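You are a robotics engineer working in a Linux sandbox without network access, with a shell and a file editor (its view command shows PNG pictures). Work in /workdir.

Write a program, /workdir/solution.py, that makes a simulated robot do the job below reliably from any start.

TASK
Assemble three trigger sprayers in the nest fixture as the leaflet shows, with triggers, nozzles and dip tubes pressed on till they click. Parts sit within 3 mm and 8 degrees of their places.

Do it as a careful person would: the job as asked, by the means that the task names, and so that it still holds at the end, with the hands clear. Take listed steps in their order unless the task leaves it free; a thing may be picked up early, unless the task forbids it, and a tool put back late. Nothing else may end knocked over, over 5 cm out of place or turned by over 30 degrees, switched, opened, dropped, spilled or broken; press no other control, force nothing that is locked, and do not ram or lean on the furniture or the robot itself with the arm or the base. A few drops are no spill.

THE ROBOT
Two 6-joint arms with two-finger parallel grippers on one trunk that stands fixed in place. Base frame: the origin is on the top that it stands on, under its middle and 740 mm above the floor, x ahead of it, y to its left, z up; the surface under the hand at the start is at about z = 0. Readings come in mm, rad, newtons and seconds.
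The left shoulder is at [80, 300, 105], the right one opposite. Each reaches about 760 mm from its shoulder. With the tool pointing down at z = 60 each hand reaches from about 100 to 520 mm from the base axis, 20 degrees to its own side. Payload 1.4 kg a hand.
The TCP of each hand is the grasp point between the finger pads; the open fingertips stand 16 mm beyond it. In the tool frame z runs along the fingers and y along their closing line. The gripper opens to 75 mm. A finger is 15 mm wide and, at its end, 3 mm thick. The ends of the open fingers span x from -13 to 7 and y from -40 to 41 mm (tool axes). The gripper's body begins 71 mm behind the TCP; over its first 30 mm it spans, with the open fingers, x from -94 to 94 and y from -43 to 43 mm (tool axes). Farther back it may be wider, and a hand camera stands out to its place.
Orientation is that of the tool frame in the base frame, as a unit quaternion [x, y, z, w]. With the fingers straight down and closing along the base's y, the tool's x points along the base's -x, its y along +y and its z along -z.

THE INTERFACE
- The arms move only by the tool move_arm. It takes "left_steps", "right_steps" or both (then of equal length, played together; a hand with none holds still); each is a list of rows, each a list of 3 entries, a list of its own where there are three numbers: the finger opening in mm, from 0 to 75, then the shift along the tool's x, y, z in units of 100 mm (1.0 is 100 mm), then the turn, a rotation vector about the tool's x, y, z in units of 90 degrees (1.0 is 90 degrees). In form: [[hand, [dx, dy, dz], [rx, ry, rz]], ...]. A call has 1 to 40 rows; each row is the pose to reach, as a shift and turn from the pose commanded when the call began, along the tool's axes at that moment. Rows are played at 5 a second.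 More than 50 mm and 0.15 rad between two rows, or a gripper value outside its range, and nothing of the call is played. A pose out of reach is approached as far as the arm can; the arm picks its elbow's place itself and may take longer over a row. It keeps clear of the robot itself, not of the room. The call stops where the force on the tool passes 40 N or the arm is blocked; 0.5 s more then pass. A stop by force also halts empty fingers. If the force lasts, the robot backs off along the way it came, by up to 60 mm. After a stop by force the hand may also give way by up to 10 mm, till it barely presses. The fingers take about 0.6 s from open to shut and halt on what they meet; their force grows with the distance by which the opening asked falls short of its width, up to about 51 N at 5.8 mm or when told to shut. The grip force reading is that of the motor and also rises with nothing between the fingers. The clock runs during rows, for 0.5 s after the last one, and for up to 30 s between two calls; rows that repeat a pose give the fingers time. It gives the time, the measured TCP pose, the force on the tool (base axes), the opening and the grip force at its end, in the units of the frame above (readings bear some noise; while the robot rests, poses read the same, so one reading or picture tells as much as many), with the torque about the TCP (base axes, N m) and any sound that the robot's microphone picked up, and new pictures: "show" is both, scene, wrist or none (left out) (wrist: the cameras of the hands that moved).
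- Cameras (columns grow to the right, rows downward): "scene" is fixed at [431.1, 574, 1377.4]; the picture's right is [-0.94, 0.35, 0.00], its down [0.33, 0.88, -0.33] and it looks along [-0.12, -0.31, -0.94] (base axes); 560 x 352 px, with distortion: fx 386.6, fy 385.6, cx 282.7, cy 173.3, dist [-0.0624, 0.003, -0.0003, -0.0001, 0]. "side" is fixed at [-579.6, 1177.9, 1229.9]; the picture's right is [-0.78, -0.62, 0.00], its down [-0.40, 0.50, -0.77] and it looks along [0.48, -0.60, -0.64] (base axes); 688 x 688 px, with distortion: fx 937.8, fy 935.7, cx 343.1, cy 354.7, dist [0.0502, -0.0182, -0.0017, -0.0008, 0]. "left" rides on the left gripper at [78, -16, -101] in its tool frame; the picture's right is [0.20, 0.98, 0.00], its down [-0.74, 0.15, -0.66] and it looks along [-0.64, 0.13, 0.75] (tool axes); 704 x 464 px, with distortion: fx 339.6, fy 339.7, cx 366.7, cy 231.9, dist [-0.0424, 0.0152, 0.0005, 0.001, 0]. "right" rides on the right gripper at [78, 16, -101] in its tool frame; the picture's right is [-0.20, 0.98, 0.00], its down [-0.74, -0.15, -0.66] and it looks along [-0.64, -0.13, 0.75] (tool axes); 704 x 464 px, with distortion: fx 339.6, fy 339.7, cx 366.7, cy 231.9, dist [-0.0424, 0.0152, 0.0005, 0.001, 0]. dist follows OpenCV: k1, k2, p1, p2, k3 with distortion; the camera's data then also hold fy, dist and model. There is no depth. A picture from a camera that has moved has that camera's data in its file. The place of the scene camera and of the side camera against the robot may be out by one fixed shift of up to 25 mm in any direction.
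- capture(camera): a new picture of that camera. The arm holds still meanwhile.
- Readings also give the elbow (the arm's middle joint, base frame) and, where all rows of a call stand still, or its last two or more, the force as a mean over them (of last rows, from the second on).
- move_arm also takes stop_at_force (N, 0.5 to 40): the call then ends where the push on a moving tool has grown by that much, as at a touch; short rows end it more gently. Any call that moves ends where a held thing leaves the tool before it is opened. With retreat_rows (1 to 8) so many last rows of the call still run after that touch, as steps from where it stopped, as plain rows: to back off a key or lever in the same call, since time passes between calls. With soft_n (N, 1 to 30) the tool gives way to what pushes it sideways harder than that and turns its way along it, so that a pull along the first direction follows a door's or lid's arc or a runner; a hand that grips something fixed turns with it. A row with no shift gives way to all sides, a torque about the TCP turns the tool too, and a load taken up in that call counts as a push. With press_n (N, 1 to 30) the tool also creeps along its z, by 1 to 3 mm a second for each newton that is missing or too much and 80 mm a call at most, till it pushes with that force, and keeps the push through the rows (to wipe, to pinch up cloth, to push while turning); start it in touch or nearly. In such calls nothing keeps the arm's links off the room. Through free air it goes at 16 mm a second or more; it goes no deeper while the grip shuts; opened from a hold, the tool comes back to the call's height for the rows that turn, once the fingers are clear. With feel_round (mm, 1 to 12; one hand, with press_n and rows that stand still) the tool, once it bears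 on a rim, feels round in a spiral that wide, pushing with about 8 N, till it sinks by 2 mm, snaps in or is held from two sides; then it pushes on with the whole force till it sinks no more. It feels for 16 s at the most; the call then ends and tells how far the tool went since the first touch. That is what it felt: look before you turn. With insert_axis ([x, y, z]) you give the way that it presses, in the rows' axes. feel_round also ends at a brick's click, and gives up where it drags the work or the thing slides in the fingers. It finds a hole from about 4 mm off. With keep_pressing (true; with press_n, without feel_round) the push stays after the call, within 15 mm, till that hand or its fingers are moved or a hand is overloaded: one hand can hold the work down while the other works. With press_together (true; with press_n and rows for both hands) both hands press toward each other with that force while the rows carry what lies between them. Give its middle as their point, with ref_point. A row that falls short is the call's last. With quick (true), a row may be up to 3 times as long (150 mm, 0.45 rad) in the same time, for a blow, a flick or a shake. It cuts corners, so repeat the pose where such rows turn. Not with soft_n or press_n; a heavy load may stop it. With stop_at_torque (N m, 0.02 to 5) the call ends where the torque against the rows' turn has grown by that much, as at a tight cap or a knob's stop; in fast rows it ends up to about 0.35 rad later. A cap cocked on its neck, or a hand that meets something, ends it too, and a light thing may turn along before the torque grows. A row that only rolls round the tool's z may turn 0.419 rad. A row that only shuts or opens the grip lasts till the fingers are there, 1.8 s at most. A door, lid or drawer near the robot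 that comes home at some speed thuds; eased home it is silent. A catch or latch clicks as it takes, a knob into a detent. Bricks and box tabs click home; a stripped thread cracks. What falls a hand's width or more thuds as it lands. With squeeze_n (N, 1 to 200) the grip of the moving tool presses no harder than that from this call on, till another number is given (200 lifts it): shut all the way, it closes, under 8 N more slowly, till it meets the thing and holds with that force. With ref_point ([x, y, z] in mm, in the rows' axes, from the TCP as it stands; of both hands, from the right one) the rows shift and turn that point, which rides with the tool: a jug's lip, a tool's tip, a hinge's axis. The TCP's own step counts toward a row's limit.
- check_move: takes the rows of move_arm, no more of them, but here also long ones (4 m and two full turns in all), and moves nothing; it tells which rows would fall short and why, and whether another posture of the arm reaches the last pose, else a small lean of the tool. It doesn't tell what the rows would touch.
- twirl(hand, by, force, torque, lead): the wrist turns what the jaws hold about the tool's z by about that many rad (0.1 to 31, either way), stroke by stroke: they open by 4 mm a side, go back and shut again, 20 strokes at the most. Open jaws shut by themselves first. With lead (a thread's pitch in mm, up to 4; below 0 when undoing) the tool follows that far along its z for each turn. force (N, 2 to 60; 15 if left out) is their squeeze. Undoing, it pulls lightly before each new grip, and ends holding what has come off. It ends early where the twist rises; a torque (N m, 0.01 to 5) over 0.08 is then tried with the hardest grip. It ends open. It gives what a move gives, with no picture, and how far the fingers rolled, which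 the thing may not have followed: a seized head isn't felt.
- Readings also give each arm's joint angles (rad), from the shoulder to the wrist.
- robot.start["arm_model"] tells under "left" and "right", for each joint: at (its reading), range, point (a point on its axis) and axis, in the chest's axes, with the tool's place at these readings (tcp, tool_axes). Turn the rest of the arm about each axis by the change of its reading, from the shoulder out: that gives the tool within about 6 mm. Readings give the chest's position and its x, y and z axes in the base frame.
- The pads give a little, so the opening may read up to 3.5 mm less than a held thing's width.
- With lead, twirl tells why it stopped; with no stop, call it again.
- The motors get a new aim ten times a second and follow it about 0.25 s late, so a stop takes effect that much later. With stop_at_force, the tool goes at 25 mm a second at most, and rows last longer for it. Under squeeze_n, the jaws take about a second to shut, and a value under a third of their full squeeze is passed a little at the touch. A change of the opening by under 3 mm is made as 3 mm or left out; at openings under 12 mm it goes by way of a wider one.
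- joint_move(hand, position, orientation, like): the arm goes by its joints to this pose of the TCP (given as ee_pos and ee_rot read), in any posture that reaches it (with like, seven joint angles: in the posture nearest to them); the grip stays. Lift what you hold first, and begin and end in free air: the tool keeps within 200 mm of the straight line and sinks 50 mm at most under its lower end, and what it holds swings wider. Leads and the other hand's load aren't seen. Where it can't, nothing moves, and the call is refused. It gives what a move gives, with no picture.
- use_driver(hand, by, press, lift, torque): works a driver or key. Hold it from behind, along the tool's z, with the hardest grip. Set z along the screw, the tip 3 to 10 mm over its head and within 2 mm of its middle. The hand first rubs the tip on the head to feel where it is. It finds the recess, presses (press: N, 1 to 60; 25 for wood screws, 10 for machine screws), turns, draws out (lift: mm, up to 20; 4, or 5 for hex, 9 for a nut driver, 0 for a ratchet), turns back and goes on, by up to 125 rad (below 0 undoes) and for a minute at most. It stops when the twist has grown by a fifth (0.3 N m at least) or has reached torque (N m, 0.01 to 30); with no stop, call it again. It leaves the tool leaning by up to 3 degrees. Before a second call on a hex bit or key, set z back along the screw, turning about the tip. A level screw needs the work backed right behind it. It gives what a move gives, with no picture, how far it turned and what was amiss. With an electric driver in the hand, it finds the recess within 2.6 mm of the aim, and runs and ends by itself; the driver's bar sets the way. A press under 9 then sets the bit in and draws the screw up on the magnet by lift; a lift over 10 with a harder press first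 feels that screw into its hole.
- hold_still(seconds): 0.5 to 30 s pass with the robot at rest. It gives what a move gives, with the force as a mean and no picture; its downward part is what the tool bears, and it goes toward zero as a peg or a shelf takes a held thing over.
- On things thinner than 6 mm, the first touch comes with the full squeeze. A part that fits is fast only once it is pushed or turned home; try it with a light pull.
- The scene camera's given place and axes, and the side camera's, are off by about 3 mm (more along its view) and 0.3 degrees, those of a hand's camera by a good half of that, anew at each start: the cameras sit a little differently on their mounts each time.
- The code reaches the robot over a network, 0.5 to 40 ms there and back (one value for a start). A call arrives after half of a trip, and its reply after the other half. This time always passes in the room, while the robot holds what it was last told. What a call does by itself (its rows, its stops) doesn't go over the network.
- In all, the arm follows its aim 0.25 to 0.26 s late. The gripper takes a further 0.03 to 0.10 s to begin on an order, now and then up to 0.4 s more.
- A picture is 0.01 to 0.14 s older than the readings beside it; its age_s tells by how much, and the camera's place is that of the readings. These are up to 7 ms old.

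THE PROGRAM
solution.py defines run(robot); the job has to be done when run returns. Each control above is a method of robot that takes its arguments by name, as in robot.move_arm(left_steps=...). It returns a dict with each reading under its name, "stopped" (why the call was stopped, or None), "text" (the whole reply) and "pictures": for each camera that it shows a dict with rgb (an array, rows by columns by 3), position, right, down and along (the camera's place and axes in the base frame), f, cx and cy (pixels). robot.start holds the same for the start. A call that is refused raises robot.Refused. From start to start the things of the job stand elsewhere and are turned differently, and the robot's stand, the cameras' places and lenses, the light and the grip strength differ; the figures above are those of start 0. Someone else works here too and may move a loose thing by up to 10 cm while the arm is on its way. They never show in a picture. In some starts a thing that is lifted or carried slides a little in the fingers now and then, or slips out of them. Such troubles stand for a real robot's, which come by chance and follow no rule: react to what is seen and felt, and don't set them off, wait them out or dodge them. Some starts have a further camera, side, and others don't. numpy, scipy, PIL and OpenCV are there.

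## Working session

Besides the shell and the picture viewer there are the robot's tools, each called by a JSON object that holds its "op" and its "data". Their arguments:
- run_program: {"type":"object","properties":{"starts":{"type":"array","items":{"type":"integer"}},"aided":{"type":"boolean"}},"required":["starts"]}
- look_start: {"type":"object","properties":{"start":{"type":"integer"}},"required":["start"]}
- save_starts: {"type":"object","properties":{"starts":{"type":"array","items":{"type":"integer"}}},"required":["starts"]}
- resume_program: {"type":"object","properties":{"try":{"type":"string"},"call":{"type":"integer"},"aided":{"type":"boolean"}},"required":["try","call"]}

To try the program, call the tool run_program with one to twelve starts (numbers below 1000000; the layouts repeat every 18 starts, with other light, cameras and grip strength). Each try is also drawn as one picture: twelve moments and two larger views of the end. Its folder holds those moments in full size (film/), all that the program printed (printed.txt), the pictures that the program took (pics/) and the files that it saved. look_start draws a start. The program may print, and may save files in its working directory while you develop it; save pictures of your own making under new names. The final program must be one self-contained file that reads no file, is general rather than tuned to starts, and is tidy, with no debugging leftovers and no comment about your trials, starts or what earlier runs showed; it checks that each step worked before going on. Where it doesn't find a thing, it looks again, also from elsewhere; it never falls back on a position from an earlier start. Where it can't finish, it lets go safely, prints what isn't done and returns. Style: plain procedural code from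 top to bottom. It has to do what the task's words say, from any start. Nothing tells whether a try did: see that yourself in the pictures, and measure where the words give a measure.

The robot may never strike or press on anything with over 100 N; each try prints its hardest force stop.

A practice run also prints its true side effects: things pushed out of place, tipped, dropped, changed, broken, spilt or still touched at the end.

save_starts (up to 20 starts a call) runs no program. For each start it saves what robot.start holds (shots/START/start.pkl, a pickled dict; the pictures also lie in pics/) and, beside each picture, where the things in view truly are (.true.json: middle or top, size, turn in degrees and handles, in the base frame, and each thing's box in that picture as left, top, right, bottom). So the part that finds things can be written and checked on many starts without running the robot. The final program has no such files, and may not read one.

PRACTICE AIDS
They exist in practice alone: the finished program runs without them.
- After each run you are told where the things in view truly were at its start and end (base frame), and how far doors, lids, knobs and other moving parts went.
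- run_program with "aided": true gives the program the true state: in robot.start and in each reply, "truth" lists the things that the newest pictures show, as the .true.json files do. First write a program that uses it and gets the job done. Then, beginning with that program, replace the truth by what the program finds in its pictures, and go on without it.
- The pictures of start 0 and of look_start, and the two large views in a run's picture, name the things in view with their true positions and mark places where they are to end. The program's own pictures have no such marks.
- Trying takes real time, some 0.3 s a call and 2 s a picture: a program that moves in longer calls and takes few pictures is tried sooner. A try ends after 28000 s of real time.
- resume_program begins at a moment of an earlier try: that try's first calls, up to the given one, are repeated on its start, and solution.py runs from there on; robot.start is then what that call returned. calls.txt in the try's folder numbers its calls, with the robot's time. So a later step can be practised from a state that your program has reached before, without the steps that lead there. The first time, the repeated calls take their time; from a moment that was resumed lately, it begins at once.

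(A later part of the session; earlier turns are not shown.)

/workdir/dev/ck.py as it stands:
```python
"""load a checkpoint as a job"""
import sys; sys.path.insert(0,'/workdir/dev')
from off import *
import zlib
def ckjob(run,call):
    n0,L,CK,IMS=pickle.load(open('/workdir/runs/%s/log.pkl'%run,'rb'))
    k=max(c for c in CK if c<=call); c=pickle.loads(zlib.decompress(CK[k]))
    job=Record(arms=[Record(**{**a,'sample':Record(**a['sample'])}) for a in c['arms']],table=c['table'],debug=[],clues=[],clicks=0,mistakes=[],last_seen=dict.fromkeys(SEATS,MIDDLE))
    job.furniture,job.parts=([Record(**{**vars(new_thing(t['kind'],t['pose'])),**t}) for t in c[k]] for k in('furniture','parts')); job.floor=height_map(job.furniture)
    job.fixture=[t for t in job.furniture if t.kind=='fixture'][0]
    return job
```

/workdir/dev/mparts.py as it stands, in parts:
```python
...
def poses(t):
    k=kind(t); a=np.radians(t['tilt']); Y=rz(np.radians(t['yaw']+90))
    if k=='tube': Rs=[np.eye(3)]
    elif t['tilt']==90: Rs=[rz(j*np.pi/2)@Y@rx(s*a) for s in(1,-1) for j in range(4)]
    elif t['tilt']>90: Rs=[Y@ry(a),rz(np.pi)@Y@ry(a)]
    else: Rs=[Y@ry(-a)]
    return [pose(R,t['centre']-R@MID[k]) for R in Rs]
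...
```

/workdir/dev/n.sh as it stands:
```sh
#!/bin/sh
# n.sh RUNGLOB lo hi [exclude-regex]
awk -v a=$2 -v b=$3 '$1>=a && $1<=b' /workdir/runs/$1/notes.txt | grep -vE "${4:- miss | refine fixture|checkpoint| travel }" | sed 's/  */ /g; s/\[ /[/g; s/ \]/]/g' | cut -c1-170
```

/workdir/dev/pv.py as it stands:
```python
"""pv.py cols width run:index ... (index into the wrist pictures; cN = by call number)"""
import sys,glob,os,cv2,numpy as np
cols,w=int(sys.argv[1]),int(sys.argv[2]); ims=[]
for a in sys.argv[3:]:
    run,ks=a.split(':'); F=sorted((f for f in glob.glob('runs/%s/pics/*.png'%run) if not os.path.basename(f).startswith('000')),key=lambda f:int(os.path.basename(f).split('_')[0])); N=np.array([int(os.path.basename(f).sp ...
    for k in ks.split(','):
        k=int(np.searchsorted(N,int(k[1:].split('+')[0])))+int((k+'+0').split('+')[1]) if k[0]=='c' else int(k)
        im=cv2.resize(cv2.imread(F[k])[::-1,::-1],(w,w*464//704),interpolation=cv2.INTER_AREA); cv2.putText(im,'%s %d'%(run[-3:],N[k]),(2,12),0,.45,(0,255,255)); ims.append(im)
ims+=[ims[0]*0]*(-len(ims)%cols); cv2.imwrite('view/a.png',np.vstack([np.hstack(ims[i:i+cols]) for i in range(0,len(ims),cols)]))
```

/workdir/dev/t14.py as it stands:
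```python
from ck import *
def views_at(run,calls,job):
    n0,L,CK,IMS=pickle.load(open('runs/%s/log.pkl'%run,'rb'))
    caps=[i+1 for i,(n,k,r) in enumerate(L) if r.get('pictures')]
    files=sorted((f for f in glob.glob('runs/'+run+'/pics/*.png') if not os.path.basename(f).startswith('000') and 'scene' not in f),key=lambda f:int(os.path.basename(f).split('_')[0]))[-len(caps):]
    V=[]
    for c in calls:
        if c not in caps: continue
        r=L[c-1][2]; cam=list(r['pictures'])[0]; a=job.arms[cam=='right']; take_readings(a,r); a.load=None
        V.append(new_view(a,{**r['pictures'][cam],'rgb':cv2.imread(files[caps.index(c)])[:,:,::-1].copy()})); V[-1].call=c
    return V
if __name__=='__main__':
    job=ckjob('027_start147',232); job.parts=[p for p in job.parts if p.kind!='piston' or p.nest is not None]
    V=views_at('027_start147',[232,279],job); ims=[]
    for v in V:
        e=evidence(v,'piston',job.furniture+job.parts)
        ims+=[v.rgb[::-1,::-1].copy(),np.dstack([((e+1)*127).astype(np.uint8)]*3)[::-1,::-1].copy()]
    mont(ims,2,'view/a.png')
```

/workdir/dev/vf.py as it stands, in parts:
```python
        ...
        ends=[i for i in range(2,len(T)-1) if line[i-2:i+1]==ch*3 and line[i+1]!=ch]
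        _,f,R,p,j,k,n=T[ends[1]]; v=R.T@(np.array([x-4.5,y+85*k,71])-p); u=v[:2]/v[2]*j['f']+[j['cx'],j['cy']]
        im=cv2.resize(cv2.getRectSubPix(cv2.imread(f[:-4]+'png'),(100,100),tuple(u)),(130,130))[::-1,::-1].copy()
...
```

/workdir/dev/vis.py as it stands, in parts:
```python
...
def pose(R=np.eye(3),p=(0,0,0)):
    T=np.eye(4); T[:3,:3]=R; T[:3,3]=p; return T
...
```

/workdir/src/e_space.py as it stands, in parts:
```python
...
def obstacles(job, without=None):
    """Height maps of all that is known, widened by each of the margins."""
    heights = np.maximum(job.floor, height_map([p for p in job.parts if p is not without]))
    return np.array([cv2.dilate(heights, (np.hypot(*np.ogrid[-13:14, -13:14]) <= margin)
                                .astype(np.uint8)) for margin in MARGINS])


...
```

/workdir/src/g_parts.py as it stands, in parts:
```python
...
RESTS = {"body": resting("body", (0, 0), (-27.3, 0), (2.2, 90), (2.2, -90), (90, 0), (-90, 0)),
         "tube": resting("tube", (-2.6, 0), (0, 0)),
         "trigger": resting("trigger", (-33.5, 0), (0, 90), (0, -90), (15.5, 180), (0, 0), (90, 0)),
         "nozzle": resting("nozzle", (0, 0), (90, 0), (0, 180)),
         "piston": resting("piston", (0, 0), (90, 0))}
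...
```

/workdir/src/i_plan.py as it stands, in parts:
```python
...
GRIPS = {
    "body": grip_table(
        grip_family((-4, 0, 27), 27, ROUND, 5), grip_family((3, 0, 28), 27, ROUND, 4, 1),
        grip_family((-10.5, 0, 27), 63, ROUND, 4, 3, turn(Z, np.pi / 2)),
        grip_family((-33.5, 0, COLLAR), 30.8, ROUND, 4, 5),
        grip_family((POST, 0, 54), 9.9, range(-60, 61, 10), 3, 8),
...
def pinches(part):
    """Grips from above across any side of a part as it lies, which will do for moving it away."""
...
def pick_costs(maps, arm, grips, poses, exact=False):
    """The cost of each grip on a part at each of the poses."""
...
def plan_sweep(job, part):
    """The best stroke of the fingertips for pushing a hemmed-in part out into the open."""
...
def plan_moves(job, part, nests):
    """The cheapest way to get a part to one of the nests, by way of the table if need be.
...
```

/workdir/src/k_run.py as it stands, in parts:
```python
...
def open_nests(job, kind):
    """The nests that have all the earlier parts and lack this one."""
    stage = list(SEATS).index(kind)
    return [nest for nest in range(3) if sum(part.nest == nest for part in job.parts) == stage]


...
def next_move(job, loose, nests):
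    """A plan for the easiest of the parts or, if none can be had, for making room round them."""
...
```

View /workdir/view/a.png

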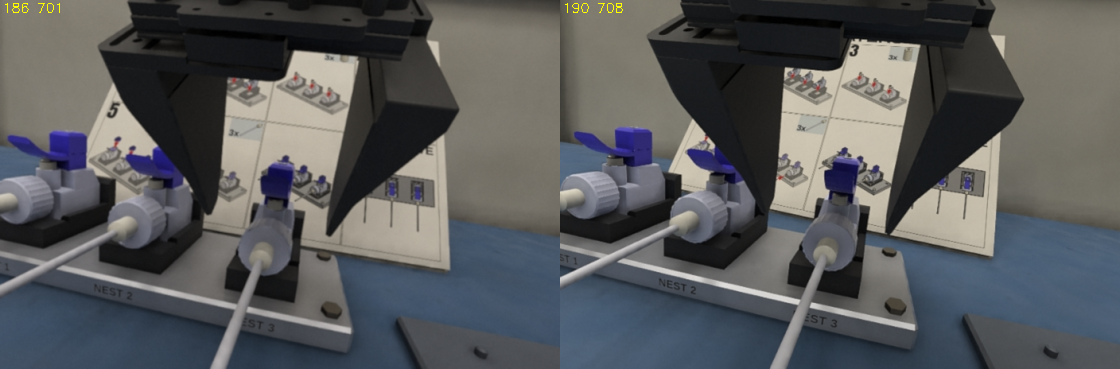

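{"op": "run_program", "data": {"starts": [212,213,214,215,216,217,5006,31415,77780,250001,604812,999981]}}

```text
start 212: the program ran to its end; ended at 902 s after 582 calls; force stops 0; side effects: none; picture: runs/036_start212/film.png
truly, at the start (base frame, mm): sprayer body middle [285.0, 450.0, 35.0], turned -56.0 degrees; pump piston middle [183.0, -238.0, 10.0], turned -73.0 degrees; sprayer body middle [471.0, 539.0, 35.0], turned 89.0 degrees; pump piston middle [275.0, -335.0, 10.0], turned 172.0 degrees; sprayer body middle [269.0, 557.0, 35.0], turned 40.0 degrees; pump piston middle [326.0, -52.0, 10.0], turned -120.0 degrees; blue trigger middle [274.0, 180.0, 7.0], turned -128.0 degrees; blue nozzle middle [110.0, -145.0, 8.0], turned -158.0 degrees; dip tube middle [285.0, 384.0, 20.0], turned -90.0 degrees; blue trigger middle [238.0, 90.0, 7.0], turned -179.0 degrees; blue nozzle middle [335.0, 114.0, 8.0], turned 126.0 degrees; dip tube middle [285.0, 336.0, 20.0], turned -90.0 degrees; blue trigger middle [318.0, 50.0, 7.0], turned 175.0 degrees; blue nozzle middle [151.0, 96.0, 8.0], turned -119.0 degrees; dip tube middle [285.0, 288.0, 20.0], turned -90.0 degrees; leaflet middle [630.0, 96.0, 133.0], turned -96.0 degrees
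truly, at the end (base frame, mm): sprayer body middle [422.0, 185.0, 51.0], turned -90.0 degrees; pump piston middle [413.0, 107.0, 62.0], turned -1.0 degrees; sprayer body middle [422.0, 15.0, 51.0], turned -90.0 degrees; pump piston middle [417.0, 14.0, 61.0], turned -150.0 degrees; sprayer body middle [419.0, 104.0, 53.0], turned -91.0 degrees; pump piston middle [417.0, 186.0, 61.0], turned -69.0 degrees; blue trigger middle [420.0, 186.0, 76.0], turned -91.0 degrees; blue nozzle middle [435.0, 15.0, 84.0], turned -1.0 degrees; dip tube middle [344.0, 15.0, 45.0], turned -90.0 degrees; blue trigger middle [415.0, 109.0, 77.0], turned -92.0 degrees; blue nozzle middle [429.0, 111.0, 86.0], turned -180.0 degrees; dip tube middle [342.0, 103.0, 41.0], turned -93.0 degrees; blue trigger middle [420.0, 15.0, 76.0], turned -90.0 degrees; blue nozzle middle [435.0, 185.0, 84.0], turned -90.0 degrees; dip tube middle [344.0, 185.0, 45.0], turned -90.0 degrees

start 213: the program ran to its end; ended at 1233 s after 677 calls; force stops 0; side effects: none; picture: runs/036_start213/film.png
truly, at the start (base frame, mm): sprayer body middle [461.0, 463.0, 35.0], turned 153.0 degrees; pump piston middle [121.0, 91.0, 10.0], turned -18.0 degrees; sprayer body middle [188.0, 196.0, 35.0], turned -177.0 degrees; pump piston middle [225.0, 22.0, 10.0], turned 72.0 degrees; sprayer body middle [262.0, 476.0, 39.0], turned 72.0 degrees; pump piston middle [196.0, -8.0, 10.0], turned 83.0 degrees; blue trigger middle [428.0, -309.0, 7.0], turned 116.0 degrees; blue nozzle middle [59.0, -74.0, 8.0], turned 129.0 degrees; dip tube middle [185.0, 384.0, 20.0], turned -90.0 degrees; blue trigger middle [332.0, -123.0, 7.0], turned -162.0 degrees; blue nozzle middle [332.0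, -58.0, 8.0], turned 35.0 degrees; dip tube middle [185.0, 336.0, 20.0], turned -90.0 degrees; blue trigger middle [242.0, 216.0, 7.0], turned 169.0 degrees; blue nozzle middle [-21.0, -127.0, 8.0], turned 134.0 degrees; dip tube middle [185.0, 288.0, 20.0], turned -90.0 degrees; leaflet middle [498.0, -10.0, 133.0], turned -99.0 degrees
truly, at the end (base frame, mm): sprayer body middle [322.0, 15.0, 51.0], turned -90.0 degrees; pump piston middle [317.0, 15.0, 61.0], turned -86.0 degrees; sprayer body middle [322.0, 185.0, 51.0], turned -90.0 degrees; pump piston middle [318.0, 185.0, 61.0], turned 135.0 degrees; sprayer body middle [322.0, 100.0, 51.0], turned -90.0 degrees; pump piston middle [317.0, 100.0, 61.0], turned 141.0 degrees; blue trigger middle [320.0, 99.0, 76.0], turned -90.0 degrees; blue nozzle middle [335.0, 100.0, 84.0], turned 89.0 degrees; dip tube middle [244.0, 185.0, 45.0], turned -90.0 degrees; blue trigger middle [320.0, 15.0, 76.0], turned -90.0 degrees; blue nozzle middle [335.0, 185.0, 84.0], turned 90.0 degrees; dip tube middle [244.0, 15.0, 45.0], turned -90.0 degrees; blue trigger middle [320.0, 185.0, 76.0], turned -90.0 degrees; blue nozzle middle [335.0, 15.0, 84.0], turned 180.0 degrees; dip tube middle [244.0, 100.0, 45.0], turned -90.0 degrees

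start 214: the program ran to its end; ended at 1122 s after 664 calls; force stops 0; side effects: none; picture: runs/036_start214/film.png
truly, at the start (base frame, mm): sprayer body middle [593.0, 563.0, 35.0], turned 168.0 degrees; pump piston middle [346.0, 247.0, 10.0], turned 63.0 degrees; sprayer body middle [140.0, 479.0, 35.0], turned 20.0 degrees; pump piston middle [563.0, 22.0, 10.0], turned 118.0 degrees; sprayer body middle [280.0, 184.0, 35.0], turned -21.0 degrees; pump piston middle [157.0, -38.0, 10.0], turned 161.0 degrees; blue trigger middle [299.0, -209.0, 6.0], turned 68.0 degrees; blue nozzle middle [180.0, -2.0, 8.0], turned 31.0 degrees; dip tube middle [285.0, 484.0, 20.0], turned -90.0 degrees; blue trigger middle [384.0, -287.0, 7.0], turned -61.0 degrees; blue nozzle middle [500.0, -71.0, 8.0], turned 176.0 degrees; dip tube middle [285.0, 436.0, 20.0], turned -90.0 degrees; blue trigger middle [101.0, -159.0, 7.0], turned -2.0 degrees; blue nozzle middle [309.0, 76.0, 8.0], turned -62.0 degrees; dip tube middle [285.0, 388.0, 20.0], turned -90.0 degrees; leaflet middle [608.0, 265.0, 133.0], turned -90.0 degrees
truly, at the end (base frame, mm): sprayer body middle [422.0, 115.0, 51.0], turned -90.0 degrees; pump piston middle [417.0, 285.0, 61.0], turned 61.0 degrees; sprayer body middle [422.0, 285.0, 51.0], turned -90.0 degrees; pump piston middle [417.0, 115.0, 61.0], turned 112.0 degrees; sprayer body middle [422.0, 200.0, 51.0], turned -90.0 degrees; pump piston middle [417.0, 200.0, 61.0], turned -122.0 degrees; blue trigger middle [420.0, 285.0, 76.0], turned -90.0 degrees; blue nozzle middle [435.0, 285.0, 84.0], turned 90.0 degrees; dip tube middle [344.0, 115.0, 45.0], turned -90.0 degrees; blue trigger middle [420.0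, 200.0, 76.0], turned -90.0 degrees; blue nozzle middle [435.0, 115.0, 84.0], turned 180.0 degrees; dip tube middle [344.0, 200.0, 45.0], turned -90.0 degrees; blue trigger middle [420.0, 115.0, 76.0], turned -90.0 degrees; blue nozzle middle [435.0, 200.0, 84.0], turned -1.0 degrees; dip tube middle [344.0, 285.0, 45.0], turned -90.0 degrees

start 215: the program ran to its end; ended at 1083 s after 649 calls; force stops 0; side effects: none; picture: runs/036_start215/film.png
truly, at the start (base frame, mm): sprayer body middle [311.0, 224.0, 35.0], turned -70.0 degrees; pump piston middle [387.0, -206.0, 18.0], turned 34.0 degrees; sprayer body middle [333.0, 597.0, 32.0], turned 93.0 degrees; pump piston middle [148.0, -207.0, 10.0], turned 174.0 degrees; sprayer body middle [507.0, 477.0, 35.0], turned -9.0 degrees; pump piston middle [240.0, 189.0, 10.0], turned -114.0 degrees; blue trigger middle [184.0, -16.0, 7.0], turned -94.0 degrees; blue nozzle middle [408.0, -26.0, 16.0], turned -151.0 degrees; dip tube middle [285.0, 434.0, 20.0], turned -90.0 degrees; blue trigger middle [148.0, -129.0, 7.0], turned 31.0 degrees; blue nozzle middle [322.0, 9.0, 8.0], turned -74.0 degrees; dip tube middle [285.0, 386.0, 20.0], turned -90.0 degrees; blue trigger middle [196.0, 152.0, 7.0], turned 46.0 degrees; blue nozzle middle [287.0, -217.0, 16.0], turned 13.0 degrees; dip tube middle [285.0, 338.0, 20.0], turned -90.0 degrees; leaflet middle [617.0, 155.0, 133.0], turned -81.0 degrees
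truly, at the end (base frame, mm): sprayer body middle [422.0, 235.0, 51.0], turned -90.0 degrees; pump piston middle [417.0, 64.0, 61.0], turned 25.0 degrees; sprayer body middle [422.0, 64.0, 51.0], turned -90.0 degrees; pump piston middle [418.0, 150.0, 61.0], turned 1.0 degrees; sprayer body middle [422.0, 150.0, 51.0], turned -90.0 degrees; pump piston middle [416.0, 234.0, 61.0], turned -120.0 degrees; blue trigger middle [420.0, 235.0, 76.0], turned -90.0 degrees; blue nozzle middle [435.0, 235.0, 84.0], turned -91.0 degrees; dip tube middle [344.0, 65.0, 45.0], turned -90.0 degrees; blue trigger middle [420.0, 65.0, 76.0], turned -91.0 degrees; blue nozzle middle [435.0, 150.0, 84.0], turned -1.0 degrees; dip tube middle [344.0, 150.0, 45.0], turned -90.0 degrees; blue trigger middle [420.0, 150.0, 76.0], turned -91.0 degrees; blue nozzle middle [435.0, 64.0, 84.0], turned 1.0 degrees; dip tube middle [344.0, 235.0, 45.0], turned -90.0 degrees

start 216: the program ran to its end; ended at 1036 s after 621 calls; force stops 0; side effects: none; picture: runs/036_start216/film.png
truly, at the start (base frame, mm): sprayer body middle [438.0, 565.0, 35.0], turned 78.0 degrees; pump piston middle [153.0, 13.0, 10.0], turned 55.0 degrees; sprayer body middle [196.0, 475.0, 32.0], turned -29.0 degrees; pump piston middle [197.0, -158.0, 10.0], turned 154.0 degrees; sprayer body middle [521.0, 382.0, 35.0], turned -60.0 degrees; pump piston middle [208.0, -277.0, 10.0], turned 22.0 degrees; blue trigger middle [309.0, -120.0, 15.0], turned -128.0 degrees; dip tube middle [285.0, 384.0, 20.0], turned -90.0 degrees; blue trigger middle [167.0, -233.0, 7.0], turned 168.0 degrees; dip tube middle [285.0, 336.0, 20.0], turned -90.0 degrees; blue trigger middle [144.0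, -36.0, 7.0], turned -158.0 degrees; blue nozzle middle [335.0, 102.0, 8.0], turned 151.0 degrees; dip tube middle [285.0, 288.0, 20.0], turned -90.0 degrees; leaflet middle [611.0, 116.0, 133.0], turned -94.0 degrees
truly, at the end (base frame, mm): sprayer body middle [422.0, 15.0, 51.0], turned -90.0 degrees; pump piston middle [417.0, 185.0, 61.0], turned 120.0 degrees; sprayer body middle [422.0, 100.0, 51.0], turned -90.0 degrees; pump piston middle [417.0, 16.0, 61.0], turned 62.0 degrees; sprayer body middle [422.0, 185.0, 51.0], turned -90.0 degrees; pump piston middle [417.0, 100.0, 61.0], turned -26.0 degrees; blue trigger middle [420.0, 15.0, 76.0], turned -90.0 degrees; blue nozzle middle [435.0, 185.0, 84.0], turned -90.0 degrees; dip tube middle [344.0, 15.0, 45.0], turned -90.0 degrees; blue trigger middle [420.0, 185.0, 76.0], turned -90.0 degrees; blue nozzle middle [435.0, 100.0, 84.0], turned 0.0 degrees; dip tube middle [344.0, 100.0, 45.0], turned -90.0 degrees; blue trigger middle [420.0, 100.0, 76.0], turned -90.0 degrees; blue nozzle middle [435.0, 15.0, 84.0], turned 0.0 degrees; dip tube middle [344.0, 185.0, 45.0], turned -90.0 degrees

start 217: the program ran to its end; ended at 1201 s after 686 calls; force stops 0; side effects: none; picture: runs/036_start217/film.png
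truly, at the start (base frame, mm): sprayer body middle [273.0, 480.0, 35.0], turned -16.0 degrees; pump piston middle [235.0, -32.0, 10.0], turned -114.0 degrees; sprayer body middle [505.0, 516.0, 35.0], turned 115.0 degrees; pump piston middle [419.0, -214.0, 10.0], turned 39.0 degrees; sprayer body middle [155.0, 186.0, 35.0], turned -59.0 degrees; pump piston middle [257.0, -120.0, 18.0], turned 148.0 degrees; blue trigger middle [168.0, -134.0, 7.0], turned 100.0 degrees; blue nozzle middle [284.0, 188.0, 8.0], turned 105.0 degrees; dip tube middle [235.0, 384.0, 20.0], turned -90.0 degrees; blue trigger middle [252.0, 21.0, 7.0], turned 135.0 degrees; blue nozzle middle [127.0, -260.0, 8.0], turned 70.0 degrees; dip tube middle [235.0, 336.0, 20.0], turned -90.0 degrees; blue trigger middle [469.0, -235.0, 7.0], turned 152.0 degrees; blue nozzle middle [143.0, 39.0, 8.0], turned -115.0 degrees; dip tube middle [235.0, 288.0, 20.0], turned -90.0 degrees; leaflet middle [564.0, 56.0, 133.0], turned -99.0 degrees
truly, at the end (base frame, mm): sprayer body middle [372.0, 184.0, 51.0], turned -90.0 degrees; pump piston middle [367.0, 184.0, 61.0], turned -48.0 degrees; sprayer body middle [372.0, 15.0, 51.0], turned -90.0 degrees; pump piston middle [367.0, 15.0, 61.0], turned 30.0 degrees; sprayer body middle [372.0, 100.0, 51.0], turned -90.0 degrees; pump piston middle [367.0, 99.0, 61.0], turned -142.0 degrees; blue trigger middle [370.0, 184.0, 76.0], turned -90.0 degrees; blue nozzle middle [385.0, 184.0, 84.0], turned 89.0 degrees; dip tube middle [294.0, 15.0, 45.0], turned -90.0 degrees; blue trigger middle [370.0, 99.0, 76.0], turned -90.0 degrees; blue nozzle middle [385.0, 100.0, 84.0], turned -91.0 degrees; dip tube middle [294.0, 100.0, 45.0], turned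 -90.0 degrees; blue trigger middle [370.0, 15.0, 76.0], turned -90.0 degrees; blue nozzle middle [385.0, 15.0, 84.0], turned -180.0 degrees; dip tube middle [294.0, 184.0, 45.0], turned -90.0 degrees

start 5006: the program ran to its end; ended at 1071 s after 669 calls; force stops 0; side effects: none; picture: runs/036_start5006/film.png
truly, at the start (base frame, mm): sprayer body middle [166.0, 508.0, 35.0], turned -42.0 degrees; pump piston middle [465.0, -107.0, 10.0], turned 174.0 degrees; sprayer body middle [230.0, 282.0, 35.0], turned 20.0 degrees; pump piston middle [181.0, 151.0, 10.0], turned 118.0 degrees; sprayer body middle [306.0, 611.0, 35.0], turned 151.0 degrees; pump piston middle [495.0, 35.0, 10.0], turned -114.0 degrees; blue trigger middle [534.0, -183.0, 7.0], turned 23.0 degrees; blue nozzle middle [254.0, -221.0, 8.0], turned -73.0 degrees; dip tube middle [285.0, 484.0, 20.0], turned -90.0 degrees; blue trigger middle [496.0, 113.0, 7.0], turned 23.0 degrees; blue nozzle middle [315.0, -113.0, 16.0], turned -35.0 degrees; dip tube middle [285.0, 436.0, 20.0], turned -90.0 degrees; blue trigger middle [93.0, -134.0, 7.0], turned -107.0 degrees; blue nozzle middle [281.0, -158.0, 16.0], turned 136.0 degrees; dip tube middle [285.0, 388.0, 20.0], turned -90.0 degrees; leaflet middle [645.0, 150.0, 133.0], turned -94.0 degrees
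truly, at the end (base frame, mm): sprayer body middle [422.0, 285.0, 51.0], turned -90.0 degrees; pump piston middle [417.0, 285.0, 61.0], turned -138.0 degrees; sprayer body middle [422.0, 200.0, 51.0], turned -90.0 degrees; pump piston middle [417.0, 115.0, 61.0], turned 138.0 degrees; sprayer body middle [422.0, 115.0, 51.0], turned -90.0 degrees; pump piston middle [417.0, 201.0, 61.0], turned -106.0 degrees; blue trigger middle [420.0, 200.0, 76.0], turned -90.0 degrees; blue nozzle middle [435.0, 115.0, 84.0], turned -90.0 degrees; dip tube middle [344.0, 200.0, 45.0], turned -91.0 degrees; blue trigger middle [420.0, 115.0, 76.0], turned -91.0 degrees; blue nozzle middle [435.0, 285.0, 84.0], turned -1.0 degrees; dip tube middle [344.0, 285.0, 45.0], turned 88.0 degrees; blue trigger middle [420.0, 285.0, 76.0], turned -91.0 degrees; blue nozzle middle [435.0, 200.0, 84.0], turned 179.0 degrees; dip tube middle [344.0, 115.0, 45.0], turned -90.0 degrees

start 31415: the program did not end by itself; ended at 507 s after 239 calls; force stops 0; side effects: none; picture: runs/036_start31415/film.png
truly, at the start (base frame, mm): sprayer body middle [370.0, 694.0, 34.0], turned 99.0 degrees; pump piston middle [285.0, 356.0, 10.0], turned -92.0 degrees; sprayer body middle [564.0, 571.0, 32.0], turned 177.0 degrees; pump piston middle [485.0, 130.0, 10.0], turned -118.0 degrees; sprayer body middle [167.0, 312.0, 35.0], turned -147.0 degrees; pump piston middle [327.0, 193.0, 10.0], turned -133.0 degrees; blue trigger middle [106.0, -22.0, 7.0], turned 116.0 degrees; dip tube middle [285.0, 584.0, 20.0], turned -90.0 degrees; blue trigger middle [561.0, 6.0, 7.0], turned 36.0 degrees; blue nozzle middle [289.0, -198.0, 8.0], turned 114.0 degrees; dip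 tube middle [285.0, 536.0, 20.0], turned -90.0 degrees; blue trigger middle [352.0, 263.0, 11.0], turned 75.0 degrees; blue nozzle middle [246.0, 74.0, 16.0], turned -132.0 degrees; dip tube middle [285.0, 488.0, 20.0], turned -90.0 degrees; leaflet middle [639.0, 280.0, 133.0], turned -87.0 degrees
truly, at the end (base frame, mm): sprayer body middle [421.0, 215.0, 51.0], turned -90.0 degrees; pump piston middle [285.0, 356.0, 10.0], turned -92.0 degrees; sprayer body middle [679.0, 628.0, 32.0], turned 103.0 degrees; pump piston middle [200.0, -19.0, 5.0], turned -171.0 degrees; sprayer body middle [422.0, 300.0, 51.0], turned -90.0 degrees; pump piston middle [160.0, -99.0, 10.0], turned -179.0 degrees; blue trigger middle [106.0, -22.0, 7.0], turned 116.0 degrees; blue nozzle middle [242.0, 176.0, 8.0], turned -134.0 degrees; dip tube middle [285.0, 584.0, 20.0], turned -90.0 degrees; blue trigger middle [561.0, 6.0, 7.0], turned 36.0 degrees; blue nozzle middle [289.0, -198.0, 8.0], turned 114.0 degrees; dip tube middle [285.0, 536.0, 20.0], turned -90.0 degrees; blue trigger middle [52.0, 123.0, 7.0], turned -90.0 degrees; blue nozzle middle [246.0, 74.0, 16.0], turned -132.0 degrees; dip tube middle [285.0, 488.0, 20.0], turned -90.0 degrees

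start 77780: the program ran to its end; ended at 1086 s after 653 calls; force stops 0; side effects: none; picture: runs/036_start77780/film.png
truly, at the start (base frame, mm): sprayer body middle [166.0, 508.0, 35.0], turned -42.0 degrees; pump piston middle [465.0, -107.0, 10.0], turned 174.0 degrees; sprayer body middle [230.0, 282.0, 35.0], turned 20.0 degrees; pump piston middle [181.0, 151.0, 10.0], turned 118.0 degrees; sprayer body middle [306.0, 611.0, 35.0], turned 151.0 degrees; blue trigger middle [534.0, -183.0, 7.0], turned 23.0 degrees; blue nozzle middle [254.0, -221.0, 8.0], turned -73.0 degrees; dip tube middle [285.0, 484.0, 20.0], turned -90.0 degrees; blue trigger middle [496.0, 113.0, 7.0], turned 23.0 degrees; blue nozzle middle [315.0, -113.0, 16.0], turned -35.0 degrees; dip tube middle [285.0, 436.0, 20.0], turned -90.0 degrees; blue trigger middle [93.0, -134.0, 7.0], turned -107.0 degrees; blue nozzle middle [281.0, -158.0, 16.0], turned 136.0 degrees; dip tube middle [285.0, 388.0, 20.0], turned -90.0 degrees; leaflet middle [645.0, 150.0, 133.0], turned -94.0 degrees
truly, at the end (base frame, mm): sprayer body middle [422.0, 285.0, 51.0], turned -90.0 degrees; pump piston middle [417.0, 284.0, 61.0], turned -133.0 degrees; sprayer body middle [422.0, 200.0, 51.0], turned -90.0 degrees; pump piston middle [417.0, 114.0, 61.0], turned 121.0 degrees; sprayer body middle [422.0, 114.0, 51.0], turned -90.0 degrees; pump piston middle [417.0, 200.0, 61.0], turned -107.0 degrees; blue trigger middle [420.0, 285.0, 76.0], turned -91.0 degrees; blue nozzle middle [435.0, 114.0, 84.0], turned -90.0 degrees; dip tube middle [344.0, 114.0, 45.0], turned -90.0 degrees; blue trigger middle [420.0, 115.0, 76.0], turned -91.0 degrees; blue nozzle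 middle [435.0, 285.0, 84.0], turned -1.0 degrees; dip tube middle [344.0, 200.0, 45.0], turned 89.0 degrees; blue trigger middle [420.0, 200.0, 76.0], turned -90.0 degrees; blue nozzle middle [435.0, 200.0, 84.0], turned 179.0 degrees; dip tube middle [344.0, 285.0, 45.0], turned -90.0 degrees

start 250001: the program ran to its end; ended at 1104 s after 652 calls; force stops 0; side effects: none; picture: runs/036_start250001/film.png
truly, at the start (base frame, mm): sprayer body middle [311.0, 224.0, 35.0], turned -70.0 degrees; pump piston middle [387.0, -206.0, 18.0], turned 34.0 degrees; sprayer body middle [333.0, 597.0, 32.0], turned 93.0 degrees; pump piston middle [148.0, -207.0, 10.0], turned 174.0 degrees; sprayer body middle [507.0, 477.0, 35.0], turned -9.0 degrees; pump piston middle [240.0, 189.0, 10.0], turned -114.0 degrees; blue trigger middle [184.0, -16.0, 7.0], turned -94.0 degrees; dip tube middle [285.0, 434.0, 20.0], turned -90.0 degrees; blue trigger middle [148.0, -129.0, 7.0], turned 31.0 degrees; dip tube middle [285.0, 386.0, 20.0], turned -90.0 degrees; blue trigger middle [196.0, 152.0, 7.0], turned 46.0 degrees; blue nozzle middle [287.0, -217.0, 16.0], turned 13.0 degrees; dip tube middle [285.0, 338.0, 20.0], turned -90.0 degrees; leaflet middle [617.0, 155.0, 133.0], turned -81.0 degrees
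truly, at the end (base frame, mm): sprayer body middle [422.0, 236.0, 51.0], turned -90.0 degrees; pump piston middle [417.0, 64.0, 61.0], turned 20.0 degrees; sprayer body middle [422.0, 64.0, 51.0], turned -90.0 degrees; pump piston middle [417.0, 150.0, 61.0], turned -9.0 degrees; sprayer body middle [422.0, 149.0, 51.0], turned -90.0 degrees; pump piston middle [417.0, 236.0, 61.0], turned -42.0 degrees; blue trigger middle [420.0, 149.0, 76.0], turned -90.0 degrees; blue nozzle middle [435.0, 236.0, 84.0], turned -90.0 degrees; dip tube middle [344.0, 64.0, 45.0], turned -90.0 degrees; blue trigger middle [420.0, 64.0, 76.0], turned -90.0 degrees; blue nozzle middle [435.0, 150.0, 84.0], turned -1.0 degrees; dip tube middle [344.0, 149.0, 45.0], turned -90.0 degrees; blue trigger middle [420.0, 236.0, 76.0], turned -90.0 degrees; blue nozzle middle [435.0, 64.0, 84.0], turned 1.0 degrees; dip tube middle [344.0, 236.0, 45.0], turned -90.0 degrees

start 604812: the program ran to its end; ended at 1175 s after 682 calls; force stops 0; side effects: none; picture: runs/036_start604812/film.png
truly, at the start (base frame, mm): sprayer body middle [348.0, 92.0, 35.0], turned 144.0 degrees; pump piston middle [272.0, -71.0, 10.0], turned -100.0 degrees; sprayer body middle [254.0, 153.0, 35.0], turned -48.0 degrees; pump piston middle [446.0, -218.0, 10.0], turned -151.0 degrees; sprayer body middle [291.0, 443.0, 35.0], turned 178.0 degrees; pump piston middle [527.0, -291.0, 10.0], turned 144.0 degrees; blue trigger middle [223.0, -252.0, 7.0], turned -13.0 degrees; blue nozzle middle [329.0, -68.0, 8.0], turned 137.0 degrees; dip tube middle [285.0, 334.0, 20.0], turned -90.0 degrees; blue trigger middle [172.0, 127.0, 7.0], turned -148.0 degrees; blue nozzle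 middle [260.0, 80.0, 8.0], turned -143.0 degrees; dip tube middle [285.0, 286.0, 20.0], turned -90.0 degrees; blue trigger middle [308.0, -360.0, 7.0], turned -97.0 degrees; blue nozzle middle [289.0, 33.0, 8.0], turned -100.0 degrees; dip tube middle [285.0, 238.0, 20.0], turned -90.0 degrees; leaflet middle [618.0, 9.0, 133.0], turned -87.0 degrees
truly, at the end (base frame, mm): sprayer body middle [422.0, 50.0, 51.0], turned -90.0 degrees; pump piston middle [417.0, 135.0, 61.0], turned -32.0 degrees; sprayer body middle [422.0, 135.0, 51.0], turned -90.0 degrees; pump piston middle [417.0, -35.0, 61.0], turned -158.0 degrees; sprayer body middle [422.0, -35.0, 51.0], turned -90.0 degrees; pump piston middle [417.0, 50.0, 61.0], turned 139.0 degrees; blue trigger middle [420.0, 50.0, 76.0], turned -90.0 degrees; blue nozzle middle [435.0, 50.0, 84.0], turned 179.0 degrees; dip tube middle [344.0, 50.0, 45.0], turned -90.0 degrees; blue trigger middle [420.0, 135.0, 76.0], turned -90.0 degrees; blue nozzle middle [435.0, 135.0, 84.0], turned -91.0 degrees; dip tube middle [344.0, 135.0, 45.0], turned -90.0 degrees; blue trigger middle [420.0, -35.0, 76.0], turned -90.0 degrees; blue nozzle middle [435.0, -35.0, 84.0], turned -180.0 degrees; dip tube middle [344.0, -35.0, 45.0], turned -90.0 degrees

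start 999981: the program ran to its end; ended at 1140 s after 671 calls; force stops 0; side effects: none; picture: runs/036_start999981/film.png
truly, at the start (base frame, mm): sprayer body middle [299.0, 554.0, 35.0], turned 2.0 degrees; pump piston middle [361.0, -269.0, 10.0], turned 33.0 degrees; sprayer body middle [220.0, 507.0, 32.0], turned 2.0 degrees; pump piston middle [451.0, -26.0, 10.0], turned 174.0 degrees; sprayer body middle [299.0, 175.0, 35.0], turned 112.0 degrees; pump piston middle [472.0, -103.0, 10.0], turned 174.0 degrees; blue trigger middle [261.0, -250.0, 8.0], turned 157.0 degrees; blue nozzle middle [374.0, -143.0, 16.0], turned -153.0 degrees; dip tube middle [285.0, 434.0, 20.0], turned -90.0 degrees; blue trigger middle [155.0, 120.0, 7.0], turned 101.0 degrees; blue nozzle middle [281.0, 80.0, 8.0], turned -120.0 degrees; dip tube middle [285.0, 386.0, 20.0], turned -90.0 degrees; blue trigger middle [514.0, -267.0, 7.0], turned -32.0 degrees; blue nozzle middle [435.0, -108.0, 9.0], turned 76.0 degrees; dip tube middle [285.0, 338.0, 20.0], turned -90.0 degrees; leaflet middle [620.0, 123.0, 133.0], turned -83.0 degrees
truly, at the end (base frame, mm): sprayer body middle [422.0, 235.0, 51.0], turned -90.0 degrees; pump piston middle [417.0, 65.0, 61.0], turned 31.0 degrees; sprayer body middle [422.0, 149.0, 51.0], turned -90.0 degrees; pump piston middle [418.0, 236.0, 61.0], turned -145.0 degrees; sprayer body middle [422.0, 65.0, 51.0], turned -90.0 degrees; pump piston middle [417.0, 149.0, 61.0], turned -150.0 degrees; blue trigger middle [420.0, 149.0, 76.0], turned -90.0 degrees; blue nozzle middle [435.0, 65.0, 84.0], turned -179.0 degrees; dip tube middle [344.0, 65.0, 45.0], turned -90.0 degrees; blue trigger middle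 [420.0, 235.0, 76.0], turned -91.0 degrees; blue nozzle middle [435.0, 235.0, 84.0], turned -91.0 degrees; dip tube middle [344.0, 149.0, 45.0], turned -90.0 degrees; blue trigger middle [420.0, 65.0, 76.0], turned -90.0 degrees; blue nozzle middle [435.0, 149.0, 84.0], turned 90.0 degrees; dip tube middle [344.0, 236.0, 45.0], turned -90.0 degrees
```

```bash
cd /workdir; tail -12 runs/036_start31415/printed.txt; echo ---; cat runs/036_start212/printed.txt; tail -4 runs/036_start31415/calls.txt; sed -i 's/^        _,f,R,p,j,k,n=T\[ends\[1\]\]/        _,f,R,p,j,k,n=T[(ends+[0,0])[1]]/' dev/vf.py; python3 dev/vf.py 036 212:422:100 31415:422:300; rm view/a.png; python3 dev/pv.py 4 380 036_start212:-22,-21,-13,-12,-11,-3,-2,-1
```

```text
---
236 502.7 s move_arm
237 504.1 s move_arm
238 505.2 s move_arm
239 506.7 s move_arm
212 .ggccc.ggbbb.ggg.ggaaa.ggccc.ggaaa.ggbbb.ggccc.ggbbb.ggaaa.ggccc.ggbbb.ggaaa.ggg.ggggc.ggg.ggggb.ggg.ggaga
31415 .ggbbb....gg...gg...ggaaa.g......ggg.ggg.ggg
```

View /workdir/view/a.png

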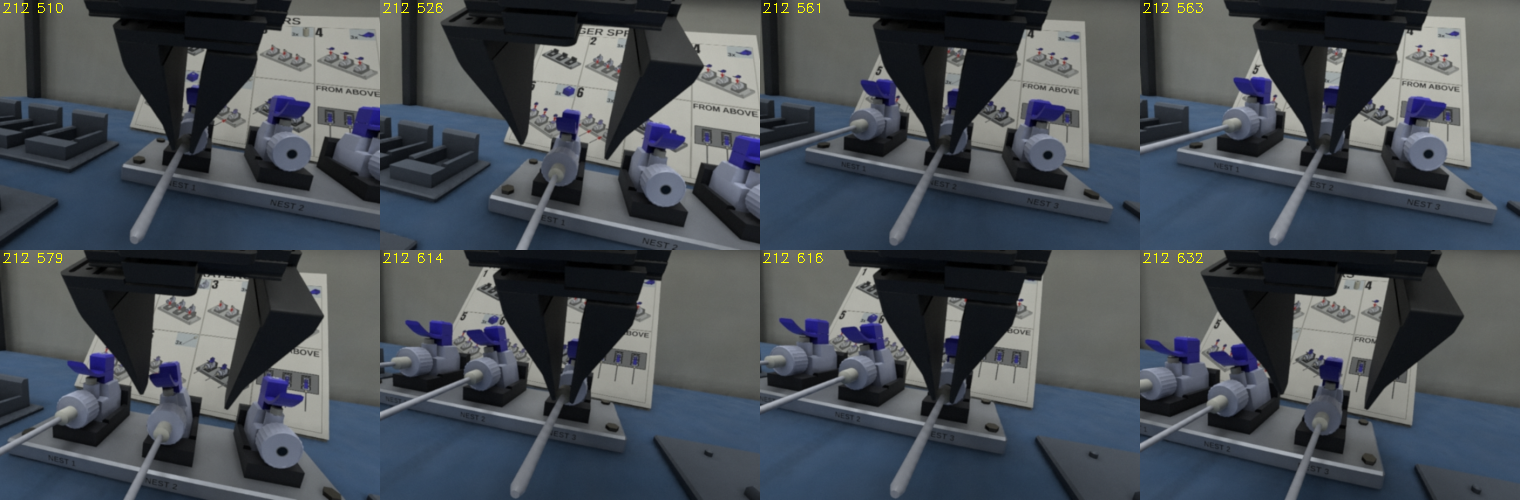

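```bash
cd /workdir
rm view/a.png; python3 dev/pv.py 4 380 036_start31415:26,27,28,43,44,45,46,47; grep -E '^(4[7-9]|5[0-9]) ' runs/035_start185/notes.txt | grep -v -E 'candidate|racked' | cut -c1-170 | head -24; grep -E 'PLAN body|FORGET' runs/035_start185/notes.txt
```

```text
47 stock ['stand', 'leaflet', 'parts tray', 'fixture', 'rack', 'body tray'] [0, 0, 0, 0, 0]
47 checkpoint
47 PLAN body [172.5 302.4   0. ] left 7.10 False
47 travel right 316 1
48 miss 471 [ 0.3  1.1 -0.7] [ 2.4 -1.8  4.4 -0.7 -1.2  0. ] [ 0.8 -0.2 -0.5]
48 travel left 723 1
49 miss 694 [-0.3  0.5 -0.7] [-3.5  0.8  2.9 -1.2 -0.3 -2.1] [1.5 0.4 1.8]
50 refine body 0.73 353.98 [-0.8  0.4  0.  -0.2 -0.  -0.5]
50 belief 0.68
51 travel left 92 1
52 miss 52 [ 1.  -1.3 -1.6] [  6.2   5.1   3.4 -10.6   0.3  10.2] [-0.1 -1.3  0.3]
53 REPLY None ["left hand out of reach, approached as far as the arm can: row 6 (row 6: the arm would meet the robot's body; short by 3.0 mm and 0.0 rad)"]
53 FAILED PICK False
54 REPLY None ["left hand out of reach, approached as far as the arm can: row 1 (row 1: the arm would meet the robot's body; short by 3.0 mm and 0.017 rad)"]
54 checkpoint
54 PLAN body [349.7 689.9   3.9] left 16.81 True
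54 travel left 1346 3
55 miss 900 [ 6.5  0.9 -0.1] [  8.7  17.3 -28.6   1.9  -3.3  -5.2] [-2.4 -2.3 -1.2]
56 refine body tray 0.55 80.00 [-1.6  1.6  0.4  0.  -0.  -0. ]
56 travel left 204 1
57 miss 322 [-2.8 -1.9 -0.6] [ -2.9 -24.2  46.4 -20.2   0.4   9.2] [-2.8 -4.1 -2.4]
58 refine body tray 0.81 168.75 [-0.6  0.3  0.1 -0.1 -0.1  0.2]
58 refine body 0.63 586.10 [ 0.5 -1.9 -1.6 -0.3  0.8 -0.8]
58 belief 0.54
47 PLAN body [172.5 302.4   0. ] left 7.10 False
54 PLAN body [349.7 689.9   3.9] left 16.81 True
76 PLAN body [120.5  97.6   0. ] left 3.11 False
104 PLAN body [171.7 302.8   0. ] left 23.85 True
123 PLAN body [137.5  92.5   0. ] left 0.14 False
151 PLAN body [562.2 545.1   5.9] left 38.68 True
153 FORGET body [563.4 570.5   0. ] 0.65
155 PLAN body [562.  545.6   5.8] left 11.98 False
175 PLAN body [ 126.7 -107.8    5.9] right 13.34 True
196 PLAN body [133.3  90.7   0. ] left 0.05 False
199 FORGET body [129.3 100.4   0. ] 1.00
199 PLAN body [134.9  94.    5.9] left 15.15 False
```

View /workdir/view/a.png

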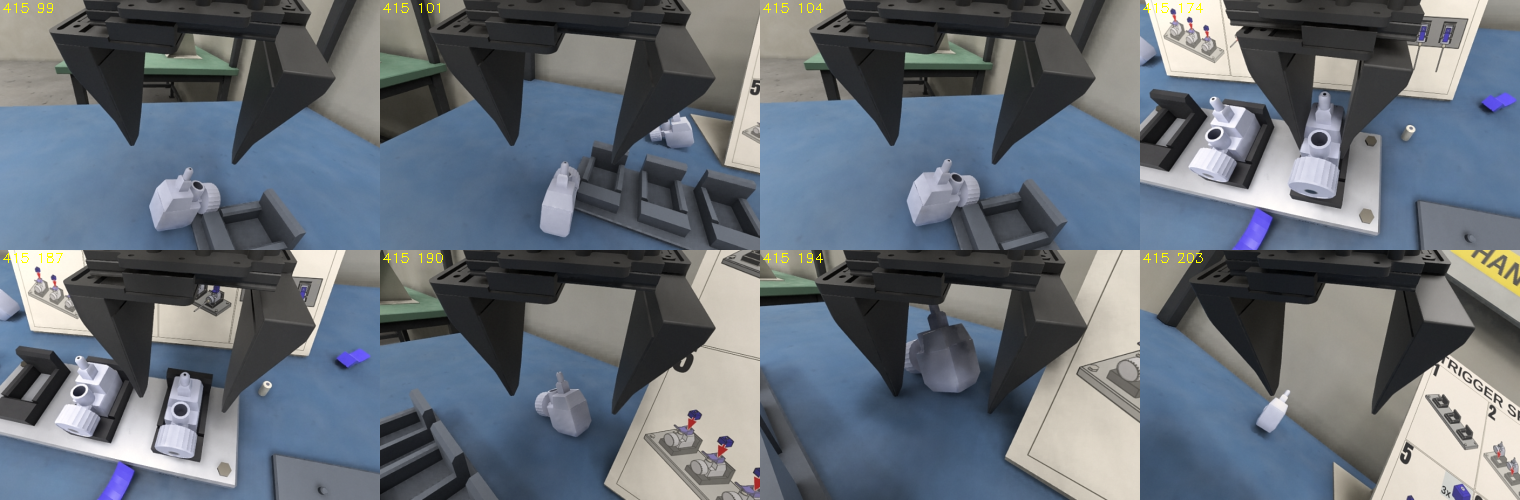

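```bash
cd /workdir; cat > dev/t26.py <<'E'
from t14 import *
import tracemalloc
for ck in (151,155):
    job=ckjob('035_start185',ck); part=[p for p in job.parts if p.kind=='body' and p.nest is None][0]; maps=obstacles(job,part); G=GRIPS['body']
    c=pick_costs(maps,job.arms[0],G,part.pose[None],True)[0]
    print(ck,[(float(w),float(t),round(float(c[(G.widths==w)&(G.tolls==t)].min()),1)) for w,t in sorted(set(zip(G.widths,G.tolls)))])
    P=pinches(part); c=pick_costs(maps,job.arms[0],P,part.pose[None],True)[0]
    for k in np.argsort(c)[:4]: print('  pinch',c[k].round(1),P.widths[k].round(1),P.tolls[k].round(1),P.poses[k][:3,1].round(2))
    p=plan_moves(job,part,open_nests(job,'body')); print('  moves',p.cost,p.take,p.width); p=next_move(job,[part],open_nests(job,'body')); print('  next',p.cost,p.width)
for kind in RESTS:
    q=[p for p in job.parts if p.kind==kind and p.nest is None][0]
    for f in (plan_sweep,plan_removal):
        tracemalloc.start(); f(job,q); print(kind,f.__name__,tracemalloc.get_traced_memory()[1]>>20,'MB',end='; '); tracemalloc.stop()
E
OMP_NUM_THREADS=1 python3 dev/t26.py; echo; dev/n.sh 035_start185 152 199 'miss|travel|candidate| in ' | cut -c1-120 | head -40; grep -h 'grip body' runs/0*/notes.txt | sed 's/.*\] \([0-9.]* [0-9.]*\) \[.*/\1/' | awk '$2!=27' | sort -k2,2n | tr '\n' ';'; echo; grep -H 'no grip' runs/0[23]*/notes.txt | awk '$NF>25' | cut -c6-
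```

```text
151 [(9.9, 8.0, 14.2), (27.0, 0.0, inf), (27.0, 1.0, inf), (30.8, 5.0, inf), (63.0, 3.0, inf)]
  pinch 12.2 54.1 9.6 [-0.75 -0.54  0.39]
  pinch inf 47.1 14.2 [-0.48  0.84  0.25]
  pinch inf 41.7 14.1 [-0.48  0.84  0.25]
  pinch inf 45.7 18.5 [-0.48  0.84  0.25]
  moves 38.681873160286315 14.190759186593855 9.9
  next 38.681873160286315 9.9
155 [(9.9, 8.0, 16.2), (27.0, 0.0, inf), (27.0, 1.0, inf), (30.8, 5.0, inf), (63.0, 3.0, inf)]
  pinch 12.0 54.1 9.5 [-0.74 -0.55  0.39]
  pinch inf 41.7 14.5 [-0.48  0.84  0.25]
  pinch inf 45.7 19.0 [-0.48  0.84  0.25]
  pinch inf 52.0 18.2 [-0.48  0.84  0.25]
  moves 40.70367567977118 16.20539448063468 9.9
  next 11.97921241035745 54.069219381653056
body plan_sweep 1601 MB; body plan_removal 18 MB; tube plan_sweep 1282 MB; tube plan_removal 20 MB; trigger plan_sweep 397 MB; trigger plan_removal 18 MB; nozzle plan_sweep 343 MB; nozzle plan_removal 19 MB; piston plan_sweep 646 MB; piston plan_removal 22 MB; 
153 refine body 0.55 312.13 [-4.4 0.2 -0.1 -0.1 -0.5 -0.7]
153 belief 0.31
153 FORGET body [563.4 570.5 0.] 0.65
155 checkpoint
155 MAKE ROOM own 16.21 11.98
155 PLAN body [562. 545.6 5.8] left 11.98 False
157 refine body 0.60 303.00 [-2.1 -2.2 -0. -0.1 -0.2 -0.3]
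157 belief 0.52
161 refine body 0.55 318.33 [1.3 0.5 0.2 0.2 -0.1 0.5]
165 grip body [1.6 0.1 0.4 -0.1 0.3 0.] 52.50 54.07 [1.2 0.8 3.2]
166 refine body 0.51 279.59 [-1.1 -0.9 -2.2 -0.3 0.6 0.1]
166 held body 0.51 [2.1 -0.2 1.6 -0.1 0.7 -0.]
167 PUT ASIDE
169 refine body 0.49 301.61 [0.3 0. -0.2 0.5 -0.2 0.3]
169 held body 0.49 [0. 0.2 0.2 -0.4 0.5 -0.2]
175 checkpoint
175 PLAN body [126.7 -107.8 5.9] right 13.34 True
178 refine body 0.71 277.83 [-1.8 -0.9 0. 0.1 0.2 0.1]
178 belief 0.66
182 refine body 0.72 311.44 [-0.4 1. -0.1 0.1 0. 0.1]
186 grip body [-0.4 0.6 -0.7 -0.2 -0. 0.1] 27.00 27.00 [0.4 -0.1 0.]
187 refine body 0.63 282.96 [0.2 0.2 0.2 0.4 -0.1 -0.2]
187 held body 0.63 [-0.1 0.3 -0.2 -0.4 0.1 0.1]
190 refine body 0.63 281.76 [-0.2 -0.2 0.1 -0.2 0.2 0.]
190 held body 0.63 [0. 0.2 -0.1 -0.2 0.1 0.]
196 checkpoint
196 PLAN body [133.3 90.7 0.] left 0.05 False
199 refine body 0.16 344.38 [1.1 2.6 -0. -0.1 -0. 2.9]
199 belief -0.98
199 FORGET body [129.3 100.4 0.] 1.00
199 checkpoint
199 PLAN body [134.9 94. 5.9] left 15.15 False
8.60 9.90;8.60 9.90;8.60 9.90;8.60 9.90;8.70 9.90;8.70 9.90;8.80 9.90;8.80 9.90;8.80 9.90;8.80 9.90;8.90 9.90;52.50 54.07;62.30 63.00;62.30 63.00;62.40 63;62.40 63.00;62.40 63.00;62.40 63.00;62.40 63.00;62.40 63.00;62.40 63.00;62.40 63.00;62.40 63.00;62.40 63.00;62.40 63.00;62.40 63.00;62.50 63;62.50 63.00;62.50 63.00;62.50 63.00;62.50 63.00;62.50 63.00;62.50 63.00;62.50 63.00;62.50 63.00;62.50 63.00;62.50 63.00;62.50 63.00;62.50 63.00;62.50 63.00;62.50 63.00;62.50 63.00;62.50 63.00;62.50 63.00;62.60 63;62.60 63.00;62.60 63.00;62.70 63.00;62.70 63.00;
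027_start146/notes.txt:329 no grip 0.11 75.00 54.00
030_start164/notes.txt:475 no grip 0.22 74.90 55.00
031_start182/notes.txt:352 no grip 0.21 74.90 54.00
```

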